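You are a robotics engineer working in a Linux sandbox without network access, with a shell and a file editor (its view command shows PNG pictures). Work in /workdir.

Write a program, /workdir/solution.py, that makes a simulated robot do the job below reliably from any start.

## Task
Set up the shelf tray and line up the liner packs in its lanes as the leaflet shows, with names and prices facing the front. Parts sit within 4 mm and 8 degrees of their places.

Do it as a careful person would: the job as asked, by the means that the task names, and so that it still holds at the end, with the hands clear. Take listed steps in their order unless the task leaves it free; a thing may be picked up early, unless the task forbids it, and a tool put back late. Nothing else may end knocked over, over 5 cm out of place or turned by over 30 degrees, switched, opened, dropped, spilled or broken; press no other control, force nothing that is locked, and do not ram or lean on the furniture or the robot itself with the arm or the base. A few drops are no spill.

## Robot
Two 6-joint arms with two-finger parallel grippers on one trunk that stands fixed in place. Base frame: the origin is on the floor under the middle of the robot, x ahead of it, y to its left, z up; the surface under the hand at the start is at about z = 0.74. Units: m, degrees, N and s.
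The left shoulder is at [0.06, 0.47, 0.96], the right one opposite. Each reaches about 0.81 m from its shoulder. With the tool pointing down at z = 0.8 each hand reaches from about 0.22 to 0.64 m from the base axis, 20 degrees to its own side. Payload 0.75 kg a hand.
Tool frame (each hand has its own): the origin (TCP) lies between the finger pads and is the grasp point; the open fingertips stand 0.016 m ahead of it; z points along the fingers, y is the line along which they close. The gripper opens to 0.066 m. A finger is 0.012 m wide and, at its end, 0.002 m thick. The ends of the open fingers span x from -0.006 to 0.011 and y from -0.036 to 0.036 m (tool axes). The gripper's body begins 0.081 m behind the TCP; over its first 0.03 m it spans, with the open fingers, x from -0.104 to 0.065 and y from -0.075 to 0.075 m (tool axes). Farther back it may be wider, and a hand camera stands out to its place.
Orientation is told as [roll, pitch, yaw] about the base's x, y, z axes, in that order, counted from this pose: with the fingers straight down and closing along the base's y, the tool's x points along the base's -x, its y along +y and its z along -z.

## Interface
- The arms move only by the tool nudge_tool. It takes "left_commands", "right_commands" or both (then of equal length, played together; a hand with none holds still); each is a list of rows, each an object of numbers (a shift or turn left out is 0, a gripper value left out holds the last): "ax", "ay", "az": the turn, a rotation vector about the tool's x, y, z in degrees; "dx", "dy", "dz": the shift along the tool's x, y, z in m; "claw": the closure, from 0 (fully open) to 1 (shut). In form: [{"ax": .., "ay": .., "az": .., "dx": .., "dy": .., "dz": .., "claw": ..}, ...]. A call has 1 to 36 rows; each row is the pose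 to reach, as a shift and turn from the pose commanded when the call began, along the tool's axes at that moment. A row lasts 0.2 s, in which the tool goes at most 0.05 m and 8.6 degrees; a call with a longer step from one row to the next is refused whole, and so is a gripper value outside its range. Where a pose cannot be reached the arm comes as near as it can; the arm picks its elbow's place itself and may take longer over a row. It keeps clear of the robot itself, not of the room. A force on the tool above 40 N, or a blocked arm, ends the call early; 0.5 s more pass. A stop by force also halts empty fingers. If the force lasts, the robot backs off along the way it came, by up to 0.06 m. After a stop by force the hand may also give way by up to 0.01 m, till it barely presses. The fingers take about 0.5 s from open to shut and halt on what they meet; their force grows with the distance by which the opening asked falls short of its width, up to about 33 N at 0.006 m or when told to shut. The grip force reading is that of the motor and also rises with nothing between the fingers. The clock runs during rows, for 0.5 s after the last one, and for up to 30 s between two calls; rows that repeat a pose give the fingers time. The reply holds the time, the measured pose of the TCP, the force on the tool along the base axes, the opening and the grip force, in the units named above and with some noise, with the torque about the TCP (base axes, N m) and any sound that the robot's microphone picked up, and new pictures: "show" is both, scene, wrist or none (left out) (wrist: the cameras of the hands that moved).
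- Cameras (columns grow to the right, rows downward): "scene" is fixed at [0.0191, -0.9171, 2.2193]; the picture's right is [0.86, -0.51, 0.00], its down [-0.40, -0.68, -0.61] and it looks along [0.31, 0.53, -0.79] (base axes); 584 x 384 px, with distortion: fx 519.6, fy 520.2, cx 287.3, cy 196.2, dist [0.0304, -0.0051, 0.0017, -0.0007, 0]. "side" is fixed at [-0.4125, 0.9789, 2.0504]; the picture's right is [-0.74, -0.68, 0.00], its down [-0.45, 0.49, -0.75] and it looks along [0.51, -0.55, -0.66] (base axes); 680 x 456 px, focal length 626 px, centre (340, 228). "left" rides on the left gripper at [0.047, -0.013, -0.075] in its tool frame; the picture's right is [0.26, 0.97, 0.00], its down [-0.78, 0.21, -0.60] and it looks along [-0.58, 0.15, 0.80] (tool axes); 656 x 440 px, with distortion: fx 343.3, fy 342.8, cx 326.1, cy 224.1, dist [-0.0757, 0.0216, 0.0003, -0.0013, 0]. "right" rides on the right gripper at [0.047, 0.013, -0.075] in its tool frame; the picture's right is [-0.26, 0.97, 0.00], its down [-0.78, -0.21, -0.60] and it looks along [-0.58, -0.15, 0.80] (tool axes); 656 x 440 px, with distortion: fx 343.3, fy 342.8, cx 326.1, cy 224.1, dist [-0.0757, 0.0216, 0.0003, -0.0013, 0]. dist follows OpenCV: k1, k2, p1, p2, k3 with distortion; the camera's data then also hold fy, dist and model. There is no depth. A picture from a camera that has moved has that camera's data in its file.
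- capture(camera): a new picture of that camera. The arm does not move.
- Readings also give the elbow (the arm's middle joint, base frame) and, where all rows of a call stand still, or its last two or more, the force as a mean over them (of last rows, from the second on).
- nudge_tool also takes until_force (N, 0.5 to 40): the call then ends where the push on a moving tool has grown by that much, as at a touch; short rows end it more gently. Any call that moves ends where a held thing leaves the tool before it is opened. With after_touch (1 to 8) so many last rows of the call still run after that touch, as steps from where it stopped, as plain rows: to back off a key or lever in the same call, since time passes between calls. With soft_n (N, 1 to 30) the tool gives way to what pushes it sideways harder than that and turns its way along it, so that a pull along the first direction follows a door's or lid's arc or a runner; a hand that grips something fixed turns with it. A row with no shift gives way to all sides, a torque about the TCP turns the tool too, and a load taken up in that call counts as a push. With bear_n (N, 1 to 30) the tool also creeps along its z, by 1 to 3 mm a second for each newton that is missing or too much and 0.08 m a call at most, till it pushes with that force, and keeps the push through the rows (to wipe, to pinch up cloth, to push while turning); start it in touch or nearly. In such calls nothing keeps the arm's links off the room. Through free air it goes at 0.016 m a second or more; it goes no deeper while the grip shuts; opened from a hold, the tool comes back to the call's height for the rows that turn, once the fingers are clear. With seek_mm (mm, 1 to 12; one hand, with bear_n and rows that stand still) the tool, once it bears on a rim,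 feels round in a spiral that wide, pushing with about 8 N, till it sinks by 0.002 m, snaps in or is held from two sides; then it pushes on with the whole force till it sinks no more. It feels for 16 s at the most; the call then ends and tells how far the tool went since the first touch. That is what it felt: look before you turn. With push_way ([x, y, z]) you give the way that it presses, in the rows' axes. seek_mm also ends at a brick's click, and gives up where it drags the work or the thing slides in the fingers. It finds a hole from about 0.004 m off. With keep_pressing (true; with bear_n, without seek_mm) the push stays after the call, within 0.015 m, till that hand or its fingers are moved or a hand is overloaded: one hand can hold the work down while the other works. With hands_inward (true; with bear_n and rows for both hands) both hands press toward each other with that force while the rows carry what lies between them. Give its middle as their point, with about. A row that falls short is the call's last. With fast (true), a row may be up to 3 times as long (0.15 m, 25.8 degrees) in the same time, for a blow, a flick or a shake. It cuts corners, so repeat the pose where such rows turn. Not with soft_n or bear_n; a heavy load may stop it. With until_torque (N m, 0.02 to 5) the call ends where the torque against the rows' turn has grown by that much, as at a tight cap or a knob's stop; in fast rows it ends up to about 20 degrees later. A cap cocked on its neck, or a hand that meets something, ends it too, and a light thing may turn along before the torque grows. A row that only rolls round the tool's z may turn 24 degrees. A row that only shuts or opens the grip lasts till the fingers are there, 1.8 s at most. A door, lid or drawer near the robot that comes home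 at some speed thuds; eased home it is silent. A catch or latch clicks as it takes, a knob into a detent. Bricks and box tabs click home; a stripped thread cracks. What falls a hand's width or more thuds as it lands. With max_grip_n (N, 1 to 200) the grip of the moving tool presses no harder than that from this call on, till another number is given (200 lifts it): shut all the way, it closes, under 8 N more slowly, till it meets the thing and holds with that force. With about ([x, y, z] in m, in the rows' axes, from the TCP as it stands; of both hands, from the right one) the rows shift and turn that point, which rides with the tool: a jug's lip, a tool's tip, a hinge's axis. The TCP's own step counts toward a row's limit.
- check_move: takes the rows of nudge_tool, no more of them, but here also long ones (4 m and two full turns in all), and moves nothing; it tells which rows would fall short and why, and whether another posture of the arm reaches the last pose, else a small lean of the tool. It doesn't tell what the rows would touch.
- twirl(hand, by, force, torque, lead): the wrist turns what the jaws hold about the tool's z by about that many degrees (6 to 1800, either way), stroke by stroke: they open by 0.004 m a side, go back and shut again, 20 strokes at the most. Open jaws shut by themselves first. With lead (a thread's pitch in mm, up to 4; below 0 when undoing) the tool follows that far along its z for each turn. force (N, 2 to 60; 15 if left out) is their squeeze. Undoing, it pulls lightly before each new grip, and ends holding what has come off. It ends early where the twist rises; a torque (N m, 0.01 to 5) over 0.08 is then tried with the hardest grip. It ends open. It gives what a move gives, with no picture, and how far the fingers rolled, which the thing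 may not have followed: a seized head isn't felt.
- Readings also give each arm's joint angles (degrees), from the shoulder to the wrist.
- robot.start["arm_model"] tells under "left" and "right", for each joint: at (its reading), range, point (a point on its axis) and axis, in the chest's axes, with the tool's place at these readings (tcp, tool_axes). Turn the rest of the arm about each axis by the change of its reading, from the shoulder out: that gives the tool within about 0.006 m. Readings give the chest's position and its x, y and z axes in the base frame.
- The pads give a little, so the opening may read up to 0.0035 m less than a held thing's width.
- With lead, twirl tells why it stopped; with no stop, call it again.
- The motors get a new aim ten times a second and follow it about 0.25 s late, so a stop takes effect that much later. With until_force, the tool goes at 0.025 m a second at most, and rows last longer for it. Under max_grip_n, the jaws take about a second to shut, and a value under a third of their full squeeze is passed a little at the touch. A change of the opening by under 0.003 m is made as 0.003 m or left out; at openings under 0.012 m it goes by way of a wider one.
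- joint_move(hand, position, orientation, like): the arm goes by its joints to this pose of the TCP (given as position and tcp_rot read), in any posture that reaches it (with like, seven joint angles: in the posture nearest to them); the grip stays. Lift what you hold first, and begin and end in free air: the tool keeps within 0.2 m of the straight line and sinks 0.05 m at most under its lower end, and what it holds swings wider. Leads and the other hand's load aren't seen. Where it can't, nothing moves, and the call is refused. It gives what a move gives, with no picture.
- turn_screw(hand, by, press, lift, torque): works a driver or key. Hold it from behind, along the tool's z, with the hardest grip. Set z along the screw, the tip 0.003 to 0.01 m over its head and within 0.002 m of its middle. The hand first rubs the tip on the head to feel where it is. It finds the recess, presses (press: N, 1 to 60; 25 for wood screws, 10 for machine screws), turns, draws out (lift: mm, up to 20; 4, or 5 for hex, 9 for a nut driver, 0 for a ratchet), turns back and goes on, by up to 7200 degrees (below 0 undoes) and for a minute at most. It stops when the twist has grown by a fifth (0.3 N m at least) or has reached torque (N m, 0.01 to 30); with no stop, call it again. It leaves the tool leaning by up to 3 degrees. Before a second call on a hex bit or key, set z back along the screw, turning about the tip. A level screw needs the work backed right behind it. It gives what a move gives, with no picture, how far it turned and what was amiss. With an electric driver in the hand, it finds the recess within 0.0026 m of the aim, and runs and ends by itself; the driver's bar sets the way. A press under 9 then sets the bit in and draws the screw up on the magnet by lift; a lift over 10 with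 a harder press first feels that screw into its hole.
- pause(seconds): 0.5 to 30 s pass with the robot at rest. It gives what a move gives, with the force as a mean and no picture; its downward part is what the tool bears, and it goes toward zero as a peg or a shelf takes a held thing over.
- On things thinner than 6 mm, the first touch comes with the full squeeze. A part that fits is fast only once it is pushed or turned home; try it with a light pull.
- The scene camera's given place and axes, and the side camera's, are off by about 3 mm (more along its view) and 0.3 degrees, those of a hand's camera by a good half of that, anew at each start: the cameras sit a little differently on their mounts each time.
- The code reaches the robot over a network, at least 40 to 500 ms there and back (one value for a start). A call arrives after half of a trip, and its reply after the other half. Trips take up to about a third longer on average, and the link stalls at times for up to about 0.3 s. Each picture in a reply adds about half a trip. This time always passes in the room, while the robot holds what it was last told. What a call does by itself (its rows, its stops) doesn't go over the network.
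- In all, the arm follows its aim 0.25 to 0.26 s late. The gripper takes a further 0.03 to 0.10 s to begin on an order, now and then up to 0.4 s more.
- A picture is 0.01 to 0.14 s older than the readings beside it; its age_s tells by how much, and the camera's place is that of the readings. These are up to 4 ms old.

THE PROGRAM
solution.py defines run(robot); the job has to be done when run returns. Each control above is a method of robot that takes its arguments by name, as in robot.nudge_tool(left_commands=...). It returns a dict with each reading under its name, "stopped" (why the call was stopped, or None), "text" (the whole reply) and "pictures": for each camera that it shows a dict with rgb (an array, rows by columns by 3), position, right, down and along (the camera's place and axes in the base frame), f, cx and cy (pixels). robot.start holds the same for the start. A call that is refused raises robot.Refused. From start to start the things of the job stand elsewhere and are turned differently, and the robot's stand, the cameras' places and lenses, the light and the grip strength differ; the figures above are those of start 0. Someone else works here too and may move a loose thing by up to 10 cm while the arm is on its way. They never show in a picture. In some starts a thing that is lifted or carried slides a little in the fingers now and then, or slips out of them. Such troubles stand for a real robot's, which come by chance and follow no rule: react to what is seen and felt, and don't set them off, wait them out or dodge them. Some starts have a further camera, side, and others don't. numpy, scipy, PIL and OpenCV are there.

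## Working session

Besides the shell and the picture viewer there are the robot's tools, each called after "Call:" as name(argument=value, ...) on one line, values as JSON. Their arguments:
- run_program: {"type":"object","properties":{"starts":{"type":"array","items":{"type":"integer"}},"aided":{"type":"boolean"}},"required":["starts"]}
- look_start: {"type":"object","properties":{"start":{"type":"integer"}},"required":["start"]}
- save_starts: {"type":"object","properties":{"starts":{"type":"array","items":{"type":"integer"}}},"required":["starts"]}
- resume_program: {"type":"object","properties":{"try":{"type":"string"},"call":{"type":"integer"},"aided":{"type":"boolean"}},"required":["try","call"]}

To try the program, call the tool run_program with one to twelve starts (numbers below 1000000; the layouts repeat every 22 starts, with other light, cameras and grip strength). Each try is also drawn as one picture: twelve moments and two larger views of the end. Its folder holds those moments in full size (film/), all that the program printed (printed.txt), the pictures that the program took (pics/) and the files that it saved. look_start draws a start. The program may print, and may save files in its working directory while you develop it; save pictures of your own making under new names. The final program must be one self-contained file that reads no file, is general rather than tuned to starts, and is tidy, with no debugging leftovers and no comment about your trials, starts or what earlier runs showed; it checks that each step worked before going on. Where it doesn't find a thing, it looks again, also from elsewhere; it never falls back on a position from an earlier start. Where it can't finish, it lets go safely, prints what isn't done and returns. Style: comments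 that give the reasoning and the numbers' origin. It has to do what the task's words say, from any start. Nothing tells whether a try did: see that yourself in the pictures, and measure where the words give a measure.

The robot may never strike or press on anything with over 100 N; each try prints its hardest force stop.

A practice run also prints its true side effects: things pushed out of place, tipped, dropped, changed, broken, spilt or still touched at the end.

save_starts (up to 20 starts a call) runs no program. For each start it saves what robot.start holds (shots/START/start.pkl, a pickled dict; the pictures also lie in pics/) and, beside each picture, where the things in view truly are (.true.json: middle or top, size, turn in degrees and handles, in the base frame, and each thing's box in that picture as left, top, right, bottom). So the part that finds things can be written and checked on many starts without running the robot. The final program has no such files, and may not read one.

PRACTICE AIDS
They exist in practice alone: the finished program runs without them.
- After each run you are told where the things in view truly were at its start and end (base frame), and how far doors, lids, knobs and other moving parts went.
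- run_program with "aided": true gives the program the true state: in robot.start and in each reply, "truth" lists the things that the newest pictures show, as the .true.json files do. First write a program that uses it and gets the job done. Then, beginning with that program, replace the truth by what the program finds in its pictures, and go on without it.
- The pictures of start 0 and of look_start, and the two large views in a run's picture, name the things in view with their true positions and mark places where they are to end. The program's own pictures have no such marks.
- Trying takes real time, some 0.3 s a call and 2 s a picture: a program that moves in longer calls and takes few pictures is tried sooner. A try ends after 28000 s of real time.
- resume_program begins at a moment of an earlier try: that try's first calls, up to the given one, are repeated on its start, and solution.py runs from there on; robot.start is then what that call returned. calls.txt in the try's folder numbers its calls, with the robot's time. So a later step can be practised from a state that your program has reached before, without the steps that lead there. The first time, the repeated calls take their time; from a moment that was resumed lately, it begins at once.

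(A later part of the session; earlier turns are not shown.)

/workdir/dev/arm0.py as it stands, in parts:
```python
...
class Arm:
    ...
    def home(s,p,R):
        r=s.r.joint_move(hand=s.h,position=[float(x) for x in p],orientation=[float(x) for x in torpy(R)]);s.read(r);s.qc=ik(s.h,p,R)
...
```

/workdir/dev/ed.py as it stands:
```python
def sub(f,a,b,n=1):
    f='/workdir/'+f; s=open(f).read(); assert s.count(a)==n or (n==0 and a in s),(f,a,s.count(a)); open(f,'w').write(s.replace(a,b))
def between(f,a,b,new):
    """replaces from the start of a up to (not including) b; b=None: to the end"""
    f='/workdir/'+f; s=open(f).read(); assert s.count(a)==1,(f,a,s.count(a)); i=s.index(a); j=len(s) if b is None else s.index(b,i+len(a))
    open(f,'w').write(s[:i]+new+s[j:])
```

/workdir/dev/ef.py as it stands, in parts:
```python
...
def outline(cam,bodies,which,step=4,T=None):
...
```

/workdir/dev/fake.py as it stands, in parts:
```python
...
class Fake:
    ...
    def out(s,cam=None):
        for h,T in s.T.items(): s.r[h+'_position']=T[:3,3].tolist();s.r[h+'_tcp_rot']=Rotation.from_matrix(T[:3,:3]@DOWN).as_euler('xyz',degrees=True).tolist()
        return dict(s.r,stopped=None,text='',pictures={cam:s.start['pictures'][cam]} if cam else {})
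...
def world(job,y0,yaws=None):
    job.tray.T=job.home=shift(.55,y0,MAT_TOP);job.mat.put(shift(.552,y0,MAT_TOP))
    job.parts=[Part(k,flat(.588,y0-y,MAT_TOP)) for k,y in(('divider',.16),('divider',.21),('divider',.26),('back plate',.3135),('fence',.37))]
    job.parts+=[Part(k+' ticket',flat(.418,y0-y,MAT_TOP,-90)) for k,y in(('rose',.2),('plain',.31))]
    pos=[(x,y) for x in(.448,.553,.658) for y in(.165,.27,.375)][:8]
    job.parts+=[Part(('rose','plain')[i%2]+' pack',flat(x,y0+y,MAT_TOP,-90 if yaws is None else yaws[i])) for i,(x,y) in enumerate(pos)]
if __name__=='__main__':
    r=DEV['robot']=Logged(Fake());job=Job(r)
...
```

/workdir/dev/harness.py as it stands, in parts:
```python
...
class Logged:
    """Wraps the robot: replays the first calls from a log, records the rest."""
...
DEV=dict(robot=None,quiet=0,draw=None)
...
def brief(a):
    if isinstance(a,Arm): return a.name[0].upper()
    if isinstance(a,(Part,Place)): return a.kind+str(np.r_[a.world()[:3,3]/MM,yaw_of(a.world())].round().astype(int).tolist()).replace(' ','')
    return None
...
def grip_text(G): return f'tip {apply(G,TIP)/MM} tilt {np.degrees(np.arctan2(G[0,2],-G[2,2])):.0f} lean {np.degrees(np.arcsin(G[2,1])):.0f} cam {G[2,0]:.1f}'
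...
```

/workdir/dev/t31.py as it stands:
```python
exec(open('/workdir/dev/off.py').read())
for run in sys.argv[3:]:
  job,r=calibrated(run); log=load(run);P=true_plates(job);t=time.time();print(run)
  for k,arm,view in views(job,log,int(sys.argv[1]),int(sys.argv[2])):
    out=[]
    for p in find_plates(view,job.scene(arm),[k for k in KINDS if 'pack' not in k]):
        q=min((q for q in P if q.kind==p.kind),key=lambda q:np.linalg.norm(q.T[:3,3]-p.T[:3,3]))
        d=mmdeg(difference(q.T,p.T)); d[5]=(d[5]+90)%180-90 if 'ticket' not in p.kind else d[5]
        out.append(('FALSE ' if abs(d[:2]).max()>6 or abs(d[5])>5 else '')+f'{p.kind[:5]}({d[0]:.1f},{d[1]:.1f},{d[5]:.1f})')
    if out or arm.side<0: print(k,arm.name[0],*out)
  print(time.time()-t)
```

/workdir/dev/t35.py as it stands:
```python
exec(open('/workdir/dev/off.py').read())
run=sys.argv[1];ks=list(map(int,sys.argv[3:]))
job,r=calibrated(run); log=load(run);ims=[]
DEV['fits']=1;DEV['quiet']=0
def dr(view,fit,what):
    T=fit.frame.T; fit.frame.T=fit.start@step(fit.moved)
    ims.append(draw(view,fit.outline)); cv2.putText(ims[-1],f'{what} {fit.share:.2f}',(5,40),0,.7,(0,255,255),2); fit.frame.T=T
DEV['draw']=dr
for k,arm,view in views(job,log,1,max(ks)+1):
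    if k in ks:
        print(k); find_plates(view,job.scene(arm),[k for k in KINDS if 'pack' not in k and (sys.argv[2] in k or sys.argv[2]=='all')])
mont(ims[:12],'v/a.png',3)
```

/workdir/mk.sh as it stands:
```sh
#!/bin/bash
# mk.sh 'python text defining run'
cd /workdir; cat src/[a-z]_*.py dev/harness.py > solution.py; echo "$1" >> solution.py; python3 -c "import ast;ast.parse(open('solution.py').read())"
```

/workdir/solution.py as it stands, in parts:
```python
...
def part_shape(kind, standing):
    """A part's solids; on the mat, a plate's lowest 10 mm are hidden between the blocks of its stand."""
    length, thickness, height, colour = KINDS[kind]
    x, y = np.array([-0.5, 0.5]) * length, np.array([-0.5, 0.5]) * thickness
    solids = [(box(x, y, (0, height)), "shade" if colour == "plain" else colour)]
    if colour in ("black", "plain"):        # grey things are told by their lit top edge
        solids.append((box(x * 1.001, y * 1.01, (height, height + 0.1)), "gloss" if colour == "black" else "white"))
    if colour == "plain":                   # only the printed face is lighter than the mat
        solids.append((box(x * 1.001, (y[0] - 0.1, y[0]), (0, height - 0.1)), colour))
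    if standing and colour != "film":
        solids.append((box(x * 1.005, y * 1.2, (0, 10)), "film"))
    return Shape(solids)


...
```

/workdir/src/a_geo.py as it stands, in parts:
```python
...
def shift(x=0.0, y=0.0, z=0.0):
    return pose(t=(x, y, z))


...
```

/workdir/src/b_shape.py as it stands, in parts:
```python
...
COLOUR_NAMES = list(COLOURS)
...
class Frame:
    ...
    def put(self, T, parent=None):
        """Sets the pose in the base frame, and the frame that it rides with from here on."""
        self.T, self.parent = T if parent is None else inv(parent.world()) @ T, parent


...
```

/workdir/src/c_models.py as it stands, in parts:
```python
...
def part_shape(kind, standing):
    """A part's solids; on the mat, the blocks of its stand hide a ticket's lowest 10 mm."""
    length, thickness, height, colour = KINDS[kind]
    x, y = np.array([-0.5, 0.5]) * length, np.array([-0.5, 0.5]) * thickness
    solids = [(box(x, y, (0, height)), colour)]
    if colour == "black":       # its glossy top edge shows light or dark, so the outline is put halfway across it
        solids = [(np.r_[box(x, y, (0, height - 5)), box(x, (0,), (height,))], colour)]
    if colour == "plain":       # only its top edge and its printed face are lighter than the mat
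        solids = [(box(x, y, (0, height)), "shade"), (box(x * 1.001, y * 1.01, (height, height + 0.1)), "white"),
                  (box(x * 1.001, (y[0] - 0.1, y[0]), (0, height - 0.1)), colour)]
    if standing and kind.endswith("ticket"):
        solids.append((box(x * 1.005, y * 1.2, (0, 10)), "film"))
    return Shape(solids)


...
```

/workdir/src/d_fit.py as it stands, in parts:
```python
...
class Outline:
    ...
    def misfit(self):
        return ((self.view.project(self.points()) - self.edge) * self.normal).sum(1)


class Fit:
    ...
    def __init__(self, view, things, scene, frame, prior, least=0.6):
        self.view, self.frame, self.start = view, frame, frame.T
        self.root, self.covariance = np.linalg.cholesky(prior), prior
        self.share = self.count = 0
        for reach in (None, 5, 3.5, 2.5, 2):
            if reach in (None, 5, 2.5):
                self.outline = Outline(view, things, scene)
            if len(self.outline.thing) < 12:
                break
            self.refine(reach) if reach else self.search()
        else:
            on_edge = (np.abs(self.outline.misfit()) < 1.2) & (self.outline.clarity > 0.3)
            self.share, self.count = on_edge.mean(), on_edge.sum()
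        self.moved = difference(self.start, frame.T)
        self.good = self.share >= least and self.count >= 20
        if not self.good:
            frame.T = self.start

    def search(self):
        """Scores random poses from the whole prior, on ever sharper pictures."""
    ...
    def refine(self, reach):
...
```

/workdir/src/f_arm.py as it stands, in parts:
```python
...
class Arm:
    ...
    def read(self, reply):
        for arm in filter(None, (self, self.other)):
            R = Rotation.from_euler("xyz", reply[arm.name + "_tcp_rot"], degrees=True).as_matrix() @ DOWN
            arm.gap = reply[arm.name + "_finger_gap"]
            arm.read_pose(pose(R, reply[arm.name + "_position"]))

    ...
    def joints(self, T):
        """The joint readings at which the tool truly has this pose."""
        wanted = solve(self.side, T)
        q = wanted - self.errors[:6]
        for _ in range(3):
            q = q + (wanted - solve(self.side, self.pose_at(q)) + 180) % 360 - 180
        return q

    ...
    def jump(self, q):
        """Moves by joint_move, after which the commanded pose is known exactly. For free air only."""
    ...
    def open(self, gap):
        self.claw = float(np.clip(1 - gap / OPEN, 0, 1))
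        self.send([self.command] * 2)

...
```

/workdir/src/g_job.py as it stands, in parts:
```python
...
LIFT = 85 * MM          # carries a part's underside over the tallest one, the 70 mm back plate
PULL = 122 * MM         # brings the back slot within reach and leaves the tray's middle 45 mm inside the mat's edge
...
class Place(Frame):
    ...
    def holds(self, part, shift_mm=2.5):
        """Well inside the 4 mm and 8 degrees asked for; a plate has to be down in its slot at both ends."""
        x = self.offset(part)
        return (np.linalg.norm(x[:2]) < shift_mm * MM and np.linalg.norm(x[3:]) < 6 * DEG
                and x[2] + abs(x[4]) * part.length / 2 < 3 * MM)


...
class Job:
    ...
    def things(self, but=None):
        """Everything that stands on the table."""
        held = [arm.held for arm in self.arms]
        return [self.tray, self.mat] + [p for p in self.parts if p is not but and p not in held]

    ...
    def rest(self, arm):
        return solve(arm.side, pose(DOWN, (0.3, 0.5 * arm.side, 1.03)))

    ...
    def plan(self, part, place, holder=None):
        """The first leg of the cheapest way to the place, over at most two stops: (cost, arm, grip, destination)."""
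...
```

```bash
cd /workdir && cat > /tmp/e.py <<'E'
exec(open('/workdir/dev/ed.py').read())
sub('src/c_models.py','''on the mat, the blocks of its stand hide a ticket's lowest 10 mm.''','''on the mat, the blocks of its stand and their shade hide a plate's lowest 10 mm.''')
sub('src/c_models.py','''    if standing and kind.endswith("ticket"):''','''    if standing and colour != "film":''')
E
python3 /tmp/e.py; python3 dev/t31.py 44 110 013_start0 009_start0 | grep -E "back|FALSE|start"; python3 dev/t35.py 013_start0 back 47 65 76 78 104
```

```text
013_start0
76 r fence(-0.9,-1.3,0.2) back (-1.6,-2.0,0.5)
009_start0
101 r back (-1.9,1.7,0.0)
47
[0]     fit back plate BAD 0.71 n=47 moved [-12.1   3.    0.   -0.    0.    0.1] sd [0.6 1.2 0.2 0.9 0.1 0.2]
65
[0]     fit back plate BAD 0.65 n=50 moved [ 0.3  2.2 -0.  -0.6  0.   0.1] sd [0.6 0.8 0.2 0.7 0.1 0.3]
[0]     fit back plate BAD 0.65 n=50 moved [ 0.2  2.1 -0.  -0.5  0.  -0.1] sd [0.6 0.8 0.2 0.7 0.1 0.3]
76
[0]     fit back plate ok 1.00 n=56 moved [30.8  7.9  0.  -0.6  0.   1.8] sd [0.6 1.1 0.2 0.9 0.1 0.3]
[0]     fit back plate ok 1.00 n=22 moved [ 0.7  0.6 -0.  -0.5 -0.   1.5] sd [2.5 3.  0.2 0.9 0.1 0.7]
78
[0]     fit back plate ok 0.89 n=34 moved [38.6  2.1  0.  -0.4 -0.   0.2] sd [1.1 1.3 0.2 0.9 0.1 0.7]
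104
[0]     fit back plate BAD 0.68 n=57 moved [-18.8   2.7   0.   -0.3  -0.   -0. ] sd [2.5 1.1 0.2 0.9 0.1 0.1]
```

View /workdir/v/a.png

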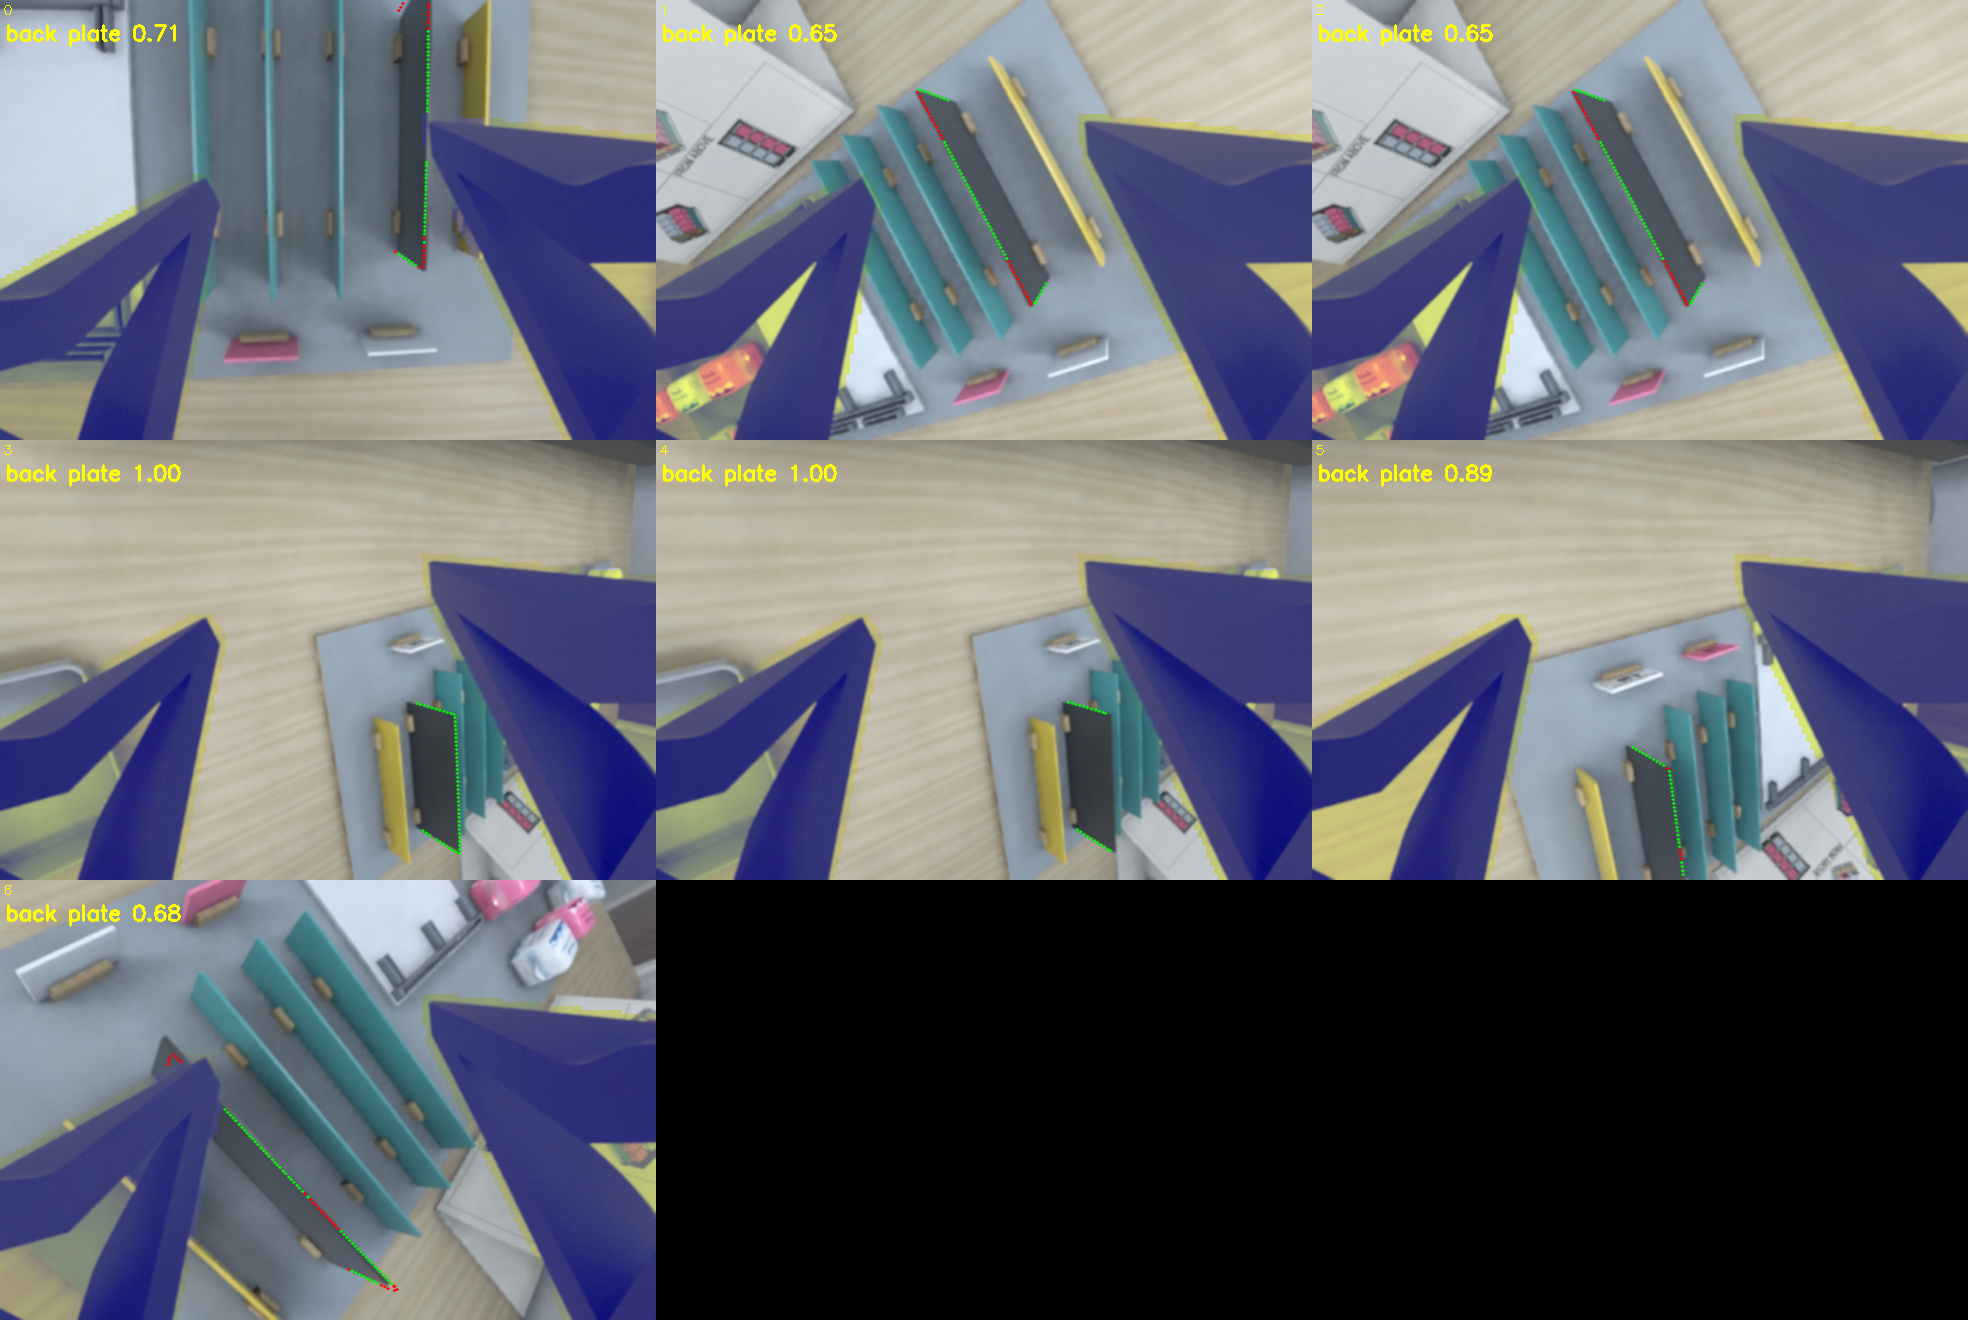

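```bash
cd /workdir && cat > /tmp/e.py <<'E'
exec(open('/workdir/dev/ed.py').read())
sub('src/d_fit.py','''        self.share = self.count = 0
''','''        self.share = self.count = 0
        slack = 1.75 if COLOUR_NAMES.index("black") in things[0].shape.colour else 1     # glossy black edges wander
''')
sub('src/d_fit.py','self.refine(reach) if reach else self.search()','self.refine(reach * slack) if reach else self.search()')
sub('src/d_fit.py','(np.abs(self.outline.misfit()) < 1.2)','(np.abs(self.outline.misfit()) < 1.2 * slack)')
E
python3 /tmp/e.py; python3 dev/t31.py 44 110 013_start0 009_start0 | grep -E "back|FALSE|start"
cat > dev/plan1.py <<'E'
exec(open('/workdir/dev/fake.py').read().split("if __name__")[0])
r=DEV['robot']=Logged(Fake());job=Job(r)
for a in job.arms: a.jump(job.rest(a))
for y0 in(.05,0,-.05):
    world(job,y0,np.random.default_rng(1).uniform(-180,180,8) if y0==0 else None);job.tray.T=job.home@shift(-PULL);print('y0',y0)
    for pl in job.places: pl.part=None
    for pl in job.places:
        if pl.kind=='fence': job.tray.T=job.home@shift(-.008)
        t0=time.time();out=[]
        for hop in range(4):
            taken=[p.part for p in job.places]
            ch=[pl.part] if pl.part else [p for p in job.parts if p.kind==pl.kind and p not in taken]
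            (c,arm,G,dest),p=min(((job.plan(p,pl),p) for p in ch),key=lambda o:o[0][0])
            if c==np.inf: out.append('NONE '+brief(p));break
            q3=min(arm.joints(shift(z=z)@T@G)[2] for T in(p.world(),dest) for z in(0,LIFT))
            out.append(f'{brief(p) if not hop else ""} {c:.1f} {brief(arm)} {grip_text(G)[:-8]} q3 {q3:.0f} |');pl.part=p;p.put(dest,job.tray)
            if pl.holds(p):break
        print(round(time.time()-t0,1),*out)
E
./mk.sh ''; python3 dev/plan1.py
```

```text
013_start0
47 r back (1.5,1.5,-0.1)
65 r divid(-0.1,-0.3,0.0) divid(0.0,-0.3,0.0) fence(-0.3,-0.7,0.0) back (-0.1,-0.6,0.2)
76 r fence(-0.9,-1.3,0.2) back (-1.5,-1.9,0.5)
009_start0
101 r back (-1.9,1.7,0.0)
y0 0.05
0.0 back plate[588,-264,748,0] 8.2 R tip [-76.8   0.   46. ] tilt 48 lean 0  q3 41 |
0.2 divider[588,-210,748,0] 7.9 R tip [-36.8   0.   22. ] tilt 0 lean 0 q3 51 |  0.7 L tip [-36.8   0.   22. ] tilt 24 lean -0 q3 49 |
0.0 divider[588,-110,748,0] 1.0 R tip [-36.8   0.   22. ] tilt 30 lean -0 q3 48 |
0.0 divider[588,-160,748,0] 0.3 R tip [ 0.  0. 22.] tilt 18 lean -0 q3 55 |
0.1 plain pack[448,320,748,-90] 0.3 L tip [ 0.  0. 49.] tilt 18 lean -0 q3 50 |
0.1 plain pack[553,425,748,-90] 0.0 L tip [ 0.  0. 49.] tilt 0 lean 0 q3 51 |
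0.0 plain pack[553,215,748,-90] 0.0 L tip [ 0.  0. 49.] tilt 0 lean 0 q3 51 |
0.0 plain pack[658,320,748,-90] 5.2 L tip [ 0.   0.  42.4] tilt 0 lean 15 q3 47 |
0.1 rose pack[448,215,748,-90] 3.5 L tip [ 0.  0. 49.] tilt 42 lean 0  q3 49 |
0.1 rose pack[448,425,748,-90] 0.5 L tip [ 0.  0. 49.] tilt 24 lean -0 q3 54 |
0.1 rose pack[553,320,748,-90] 0.1 L tip [ 0.  0. 49.] tilt 12 lean -0 q3 57 |
0.0 rose pack[658,215,748,-90] 6.8 L tip [ 0.   0.  42.4] tilt 24 lean -14 q3 47 |
0.0 fence[588,-320,748,0] 1.7 R tip [-57.6   0.   28. ] tilt 6 lean 0  q3 42 |
0.0 plain ticket[418,-260,748,-90] 2.8 R tip [ 0.  0. 26.] tilt -30 lean 0  q3 44 |
0.0 rose ticket[418,-150,748,-90] 0.1 R tip [ 0.  0. 26.] tilt -12 lean 0 q3 56 |
y0 0
0.0 back plate[588,-314,748,0] 5.3 R tip [-76.8   0.   46. ] tilt 42 lean -0 q3 52 |
0.1 divider[588,-160,748,0] 3.3 R tip [-98.   0.  22.] tilt 36 lean -0 q3 43 |
0.0 divider[588,-210,748,0] 0.4 R tip [ 0.  0. 22.] tilt 18 lean -0 q3 51 |
0.0 divider[588,-260,748,0] 0.2 R tip [-36.8   0.   22. ] tilt 0 lean 0 q3 62 |
0.1 plain pack[448,270,748,162] 0.9 L tip [ 0.  0. 49.] tilt 30 lean -0 q3 49 |
0.1 plain pack[553,375,748,-28] 0.9 L tip [ 0.  0. 49.] tilt 12 lean 0  q3 48 |
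0.1 plain pack[553,165,748,162] 1.0 L tip [ 0.  0. 49.] tilt -6 lean 0  q3 44 |
0.0 plain pack[658,270,748,-33] 1.4 L tip [ 0.  0. 49.] tilt 30 lean -0 q3 67 |
0.3 rose pack[448,165,748,4] 8.0 L tip [ 0.  0. 49.] tilt 12 lean -0 q3 51 |  0.8 R tip [ 0.  0. 49.] tilt -30 lean 0 q3 49 |
0.2 rose pack[448,375,748,-128] 1.1 L tip [ 0.  0. 49.] tilt 36 lean -0 q3 52 |
0.1 rose pack[553,270,748,-68] 0.5 L tip [ 0.  0. 49.] tilt 24 lean -0 q3 56 |
0.1 rose pack[658,165,748,118] 8.5 L tip [ 0.  0. 49.] tilt -36 lean 0 q3 46 |  0.2 L tip [ 0.  0. 49.] tilt 12 lean -0 q3 54 |
0.0 fence[588,-370,748,0] 0.5 R tip [-28.8   0.   28. ] tilt 6 lean 0  q3 52 |
0.0 plain ticket[418,-310,748,-90] 0.3 R tip [ 0.  0. 26.] tilt -18 lean 0 q3 49 |
0.0 rose ticket[418,-200,748,-90] 0.0 R tip [ 0.  0. 26.] tilt 0 lean 0 q3 54 |
y0 -0.05
0.0 back plate[588,-364,748,0] 3.1 R tip [-76.8   0.   46. ] tilt 24 lean -0 q3 46 |
0.1 divider[588,-210,748,0] 0.7 R tip [-36.8   0.   22. ] tilt 24 lean -0 q3 49 |
0.0 divider[588,-310,748,0] 0.1 R tip [ 0.  0. 22.] tilt 0 lean 0 q3 49 |
0.0 divider[588,-260,748,0] 0.2 R tip [-36.8   0.   22. ] tilt 0 lean 0 q3 62 |
0.1 plain pack[553,325,748,-90] 2.4 L tip [ 0.  0. 49.] tilt 36 lean -0 q3 39 |
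0.1 plain pack[448,220,748,-90] 0.5 L tip [ 0.  0. 49.] tilt 24 lean -0 q3 49 |
0.0 plain pack[553,115,748,-90] 0.5 L tip [ 0.  0. 49.] tilt 24 lean -0 q3 50 |
0.0 plain pack[658,220,748,-90] 6.7 L tip [ 0.   0.  42.4] tilt 24 lean -14 q3 48 |
0.3 rose pack[448,115,748,-90] 7.9 L tip [ 0.  0. 49.] tilt 24 lean -0 q3 49 |  0.3 R tip [ 0.  0. 49.] tilt -18 lean 0 q3 50 |
0.3 rose pack[448,325,748,-90] 7.6 L tip [ 0.  0. 49.] tilt 24 lean -0 q3 49 |  0.0 R tip [ 0.  0. 49.] tilt 0 lean 0 q3 51 |
0.2 rose pack[553,220,748,-90] 1.1 L tip [ 0.  0. 49.] tilt 36 lean -0 q3 54 |
0.1 rose pack[658,115,748,-90] 11.0 L tip [ 0.   0.  38.2] tilt 24 lean 23  q3 41 |
0.0 fence[588,-420,748,0] 0.2 R tip [-28.8   0.   28. ] tilt 0 lean 0 q3 62 |
0.0 plain ticket[418,-360,748,-90] 0.1 R tip [ 0.  0. 26.] tilt -6 lean 0 q3 51 |
0.0 rose ticket[418,-250,748,-90] 0.0 R tip [ 0.  0. 26.] tilt 0 lean 0 q3 72 |
```

```bash
cd /workdir && ./mk.sh '
def main(r):
    job=Job(r); job.prepare(); save_cal(job); job.pull_tray(); DEV.update(fits=1,more=1,lines=1,draw=save_fit)
    for place in job.places[:2]: job.fill(place)
def run(robot): dev_run(robot,main,replay="013_start0",n=43)'
```

```text
(no output)
```

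Call:
run_program(starts=[0], aided=true)

```text
start 0: the program ran to its end; ended at 24 s after 6 calls; force stops 0; side effects: none; picture: runs/014_start0/film.png
truly, at the start (base frame, m): lane divider middle [0.588, -0.11, 0.769], turned -90.0 degrees; lane divider middle [0.588, -0.16, 0.769], turned -90.0 degrees; lane divider middle [0.588, -0.21, 0.769], turned -90.0 degrees; tall back plate middle [0.588, -0.263, 0.783], turned 0.0 degrees; low front fence middle [0.588, -0.32, 0.767], turned 0.0 degrees; plain liner pack middle [0.641, 0.423, 0.778], turned -109.0 degrees; plain liner pack middle [0.658, 0.215, 0.778], turned -86.0 degrees; plain liner pack middle [0.553, 0.32, 0.778], turned -90.0 degrees; plain liner pack middle [0.434, 0.328, 0.778], turned 33.0 degrees; price ticket middle [0.418, -0.26, 0.766], turned -90.0 degrees; rose liner pack middle [0.658, 0.32, 0.778], turned -96.0 degrees; rose liner pack middle [0.553, 0.425, 0.778], turned -92.0 degrees; rose liner pack middle [0.553, 0.215, 0.778], turned -91.0 degrees; rose liner pack middle [0.448, 0.215, 0.778], turned -96.0 degrees; price ticket middle [0.418, -0.15, 0.766], turned -90.0 degrees; shelf tray middle [0.55, 0.05, 0.757], turned -90.0 degrees
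truly, at the end (base frame, m): lane divider middle [0.588, -0.11, 0.769], turned -90.0 degrees; lane divider middle [0.588, -0.16, 0.769], turned -90.0 degrees; lane divider middle [0.588, -0.21, 0.769], turned -90.0 degrees; tall back plate middle [0.588, -0.263, 0.783], turned 0.0 degrees; low front fence middle [0.588, -0.32, 0.767], turned 0.0 degrees; plain liner pack middle [0.641, 0.423, 0.778], turned -109.0 degrees; plain liner pack middle [0.658, 0.215, 0.778], turned -86.0 degrees; plain liner pack middle [0.553, 0.32, 0.778], turned -90.0 degrees; plain liner pack middle [0.434, 0.328, 0.778], turned 33.0 degrees; price ticket middle [0.418, -0.26, 0.766], turned -90.0 degrees; rose liner pack middle [0.658, 0.32, 0.778], turned -96.0 degrees; rose liner pack middle [0.553, 0.425, 0.778], turned -92.0 degrees; rose liner pack middle [0.553, 0.215, 0.778], turned -91.0 degrees; rose liner pack middle [0.448, 0.215, 0.778], turned -96.0 degrees; price ticket middle [0.418, -0.15, 0.766], turned -90.0 degrees; shelf tray middle [0.55, 0.05, 0.757], turned -90.0 degrees
[43] calibrated right [ 0.7 -0.6  0.3 -2.4 -2.  -3. ] [-15.2   8.5   0.4] mount [ 2.2 -0.9  0.9  0.1 -0.   0. ]
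  !! call 44: left hand out of reach, approached as far as the arm can: row 11 (row 11: joint 5 at its end (1 is at the shoulder); short by 0.008 m and 3.0 degrees)
  !! call 46: right hand out of reach, approached as far as the arm can: row 14 (row 14: the arm is stretched; short by 0.008 m and 4.0 degrees)
Traceback (most recent call last):
  File "solution.py", line 1594, in dev_run
    try: main(r)
         ~~~~^^^
  File "solution.py", line 1613, in main
    job=Job(r); job.prepare(); save_cal(job); job.pull_tray(); DEV.update(fits=1,more=1,lines=1,draw=save_fit)
                ~~~~~~~~~~~^^
  File "solution.py", line 1520, in prepare
    self.survey(KINDS)
    ~~~~~~~~~~~^^^^^^^
  File "solution.py", line 1569, in g
    r=f(self,*a,**k)
  File "solution.py", line 1241, in survey
    view = self.look(arm, spot + box((-110, 0, 110), (-70, 0, 70), (0,)), 0.25 if packs else 0.3,
  File "solution.py", line 1158, in look
    self.travel(arm, self.viewpoint(arm, *aim, **limits))
    ~~~~~~~~~~~^^^^^^^^^^^^^^^^^^^^^^^^^^^^^^^^^^^^^^^^^^
  File "solution.py", line 1094, in travel
    if arm.follow(path) or self.dropped(arm):
       ~~~~~~~~~~^^^^^^
  File "solution.py", line 934, in follow
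    if not self.send(commands + commands[-1:] * 2 + [q - middle]):
           ~~~~~~~~~^^^^^^^^^^^^^^^^^^^^^^^^^^^^^^^^^^^^^^^^^^^^^
  File "solution.py", line 914, in send
    reply = self.robot.nudge_tool(**{self.name + "_commands": plain}, **options)
  File "solution.py", line 1551, in call
    r=getattr(s.robot,name)(**kw); s.log.append((name,kw,s.freeze(r))); s.last=dict(s.last,**r)
Refused: row 1 steps farther than a row can; nothing moved
calls 48 time 19.9 cpu 9
```

Call:
resume_program(try="013_start0", call=43, aided=true)

```text
start 0: the program ran to its end; ended at 682 s after 195 calls; force stops 0; side effects: none; picture: runs/015_start0/film.png
truly, at the start (base frame, m): lane divider middle [0.588, -0.11, 0.769], turned -90.0 degrees; lane divider middle [0.588, -0.16, 0.769], turned -90.0 degrees; lane divider middle [0.588, -0.21, 0.769], turned -90.0 degrees; tall back plate middle [0.588, -0.263, 0.783], turned 0.0 degrees; low front fence middle [0.588, -0.32, 0.767], turned 0.0 degrees; plain liner pack middle [0.641, 0.423, 0.778], turned -109.0 degrees; plain liner pack middle [0.658, 0.215, 0.778], turned -86.0 degrees; plain liner pack middle [0.553, 0.32, 0.778], turned -90.0 degrees; plain liner pack middle [0.434, 0.328, 0.778], turned 33.0 degrees; price ticket middle [0.418, -0.26, 0.766], turned -90.0 degrees; rose liner pack middle [0.658, 0.32, 0.778], turned -96.0 degrees; rose liner pack middle [0.553, 0.425, 0.778], turned -92.0 degrees; rose liner pack middle [0.553, 0.215, 0.778], turned -91.0 degrees; rose liner pack middle [0.448, 0.215, 0.778], turned -96.0 degrees; price ticket middle [0.418, -0.15, 0.766], turned -90.0 degrees; shelf tray middle [0.55, 0.05, 0.757], turned -90.0 degrees
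truly, at the end (base frame, m): lane divider middle [0.588, -0.11, 0.769], turned -90.0 degrees; lane divider middle [0.438, 0.139, 0.775], turned -90.0 degrees; lane divider middle [0.588, -0.21, 0.769], turned -90.0 degrees; tall back plate middle [0.568, 0.051, 0.789], turned 90.0 degrees; low front fence middle [0.588, -0.32, 0.767], turned 0.0 degrees; plain liner pack middle [0.641, 0.423, 0.778], turned -109.0 degrees; plain liner pack middle [0.658, 0.215, 0.778], turned -86.0 degrees; plain liner pack middle [0.553, 0.32, 0.778], turned -90.0 degrees; plain liner pack middle [0.434, 0.328, 0.778], turned 33.0 degrees; price ticket middle [0.418, -0.26, 0.766], turned -90.0 degrees; rose liner pack middle [0.658, 0.32, 0.778], turned -96.0 degrees; rose liner pack middle [0.553, 0.425, 0.778], turned -92.0 degrees; rose liner pack middle [0.553, 0.215, 0.778], turned -91.0 degrees; rose liner pack middle [0.448, 0.215, 0.778], turned -96.0 degrees; price ticket middle [0.418, -0.15, 0.766], turned -90.0 degrees; shelf tray middle [0.43, 0.05, 0.757], turned -90.0 degrees
fit tray ok 0.92 n=349 moved [ 0.2  0.1 -0.3 -0.   0.  -0. ] sd [0.1 0.1 0.2 0.1 0.1 0. ]
[217]     fit divider ok 0.74 n=45 moved [ 0.5  0.4  0.7  0.6 -1.3  0.1] sd [2.  0.7 0.6 1.  0.5 0.5]
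[217]    measure r True divider[427,145,789,0] held true-est [ 7.  -2.7 -3.2] yaw -90.0 tilt 2
[218]       line l z 42 miss [-0.7  0.   0.5] [ 0.1  0.1 -0.2] F [1.0, -0.8, -2.4]
[219]       line l z 42 miss [ 0.4 -0.1  0.5] [-0.1 -0.2 -0.1] F [3.9, -4.3, -2.6]
[220]       line l z 24 miss [ 2.2 -2.4  5.1] [-0.4 -0.5 -0.3] F [1.2, -2.7, -0.8]
[221]       line l z 45 miss [-0.7  0.2 -0.1] [-0.  -0.1  0.2] F [-0.1, 1.6, -0.7]
[222]       line l z 60 miss [-0.2  0.2  0.9] [-0.2 -0.1 -0. ] F [0.9, -0.1, -1.6]
[224]     fit tray ok 0.93 n=347 moved [-0.2 -0.   0.1 -0.  -0.   0. ] sd [0.1 0.1 0.2 0.1 0.1 0. ]
[224]     fit divider ok 0.74 n=45 moved [ 0.1  0.2  0.2  0.4 -0.6  0. ] sd [2.  0.7 0.6 0.9 0.4 0.5]
[224]    measure r True divider[428,145,789,0] held true-est [ 7.4 -3.2 -2.2] yaw -90.0 tilt 2
[225]       line l z 42 miss [-0.   0.1  0.4] [-0.   0.2  0.1] F [-0.4, 2.8, -1.1]
[226]       line l z 24 miss [ 1.9 -2.4  5.6] [-0.4 -0.4 -0.1] F [1.0, -2.7, 1.3]
[227]       line l z 45 miss [0.9 0.5 0.7] [ 0.1 -0.3  0.1] F [2.9, -4.1, -1.2]
[228]       line l z 60 miss [-0.5  0.3  0.1] [ 0.2  0.2 -0. ] F [-1.8, 4.5, -1.6]
[230]     fit tray ok 0.92 n=353 moved [ 0.2  0.2 -0.  -0.   0.  -0. ] sd [0.1 0.1 0.2 0.1 0.1 0. ]
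[230]     fit divider ok 0.80 n=51 moved [ 0.   0.3  0.7  0.5 -0.6  0. ] sd [1.9 0.7 0.6 0.9 0.4 0.5]
[230]    measure r True divider[427,145,789,0] held true-est [ 7.8 -3.1 -2.2] yaw -90.0 tilt 3
[231]       line l z 42 miss [-0.6  0.8 -0. ] [0.2 0.1 0.2] F [-2.6, 4.6, -1.7]
[232]       line l z 42 miss [-0.1  0.5  0.4] [ 0.2 -0.  -0. ] F [-0.6, -2.5, -2.2]
[233]       line l z 23 miss [ 1.5 -2.3  4.6] [-0.4 -0.4 -0.4] F [-0.1, 1.5, 0.1]
[234]       line l z 45 miss [ 0.6 -0.  -0.2] [-0.1 -0.   0.2] F [1.7, -1.4, -2.8]
[236]       line l z 60 miss [ 0.3 -0.8  1.4] [-0.  -0.1 -0.1] F [-0.1, 0.5, -1.0]
[237]       line l z 131 miss [-0.3  0.4  1. ] [-0.1 -0.1  0. ] F [-1.5, 4.4, -2.8]
[238]     fit tray ok 0.89 n=287 moved [-0.1  0.2 -0.   0.   0.   0. ] sd [0.1 0.1 0.2 0.1 0.1 0.1]
[238]     fit divider ok 1.00 n=94 moved [-0.1  0.2  1.4  0.  -0.2 -0. ] sd [0.4 0.7 0.7 0.6 0.4 0.4]
[238]    measure r True divider[428,146,754,0]  true-est [10.4 -6.6 -0.4] yaw -90.0 tilt 3
[238] DONE divider [-0.1  0.2  1.4  0.  -0.2 -0. ] t 681.5
calls 238 time 681.5 cpu 35
```

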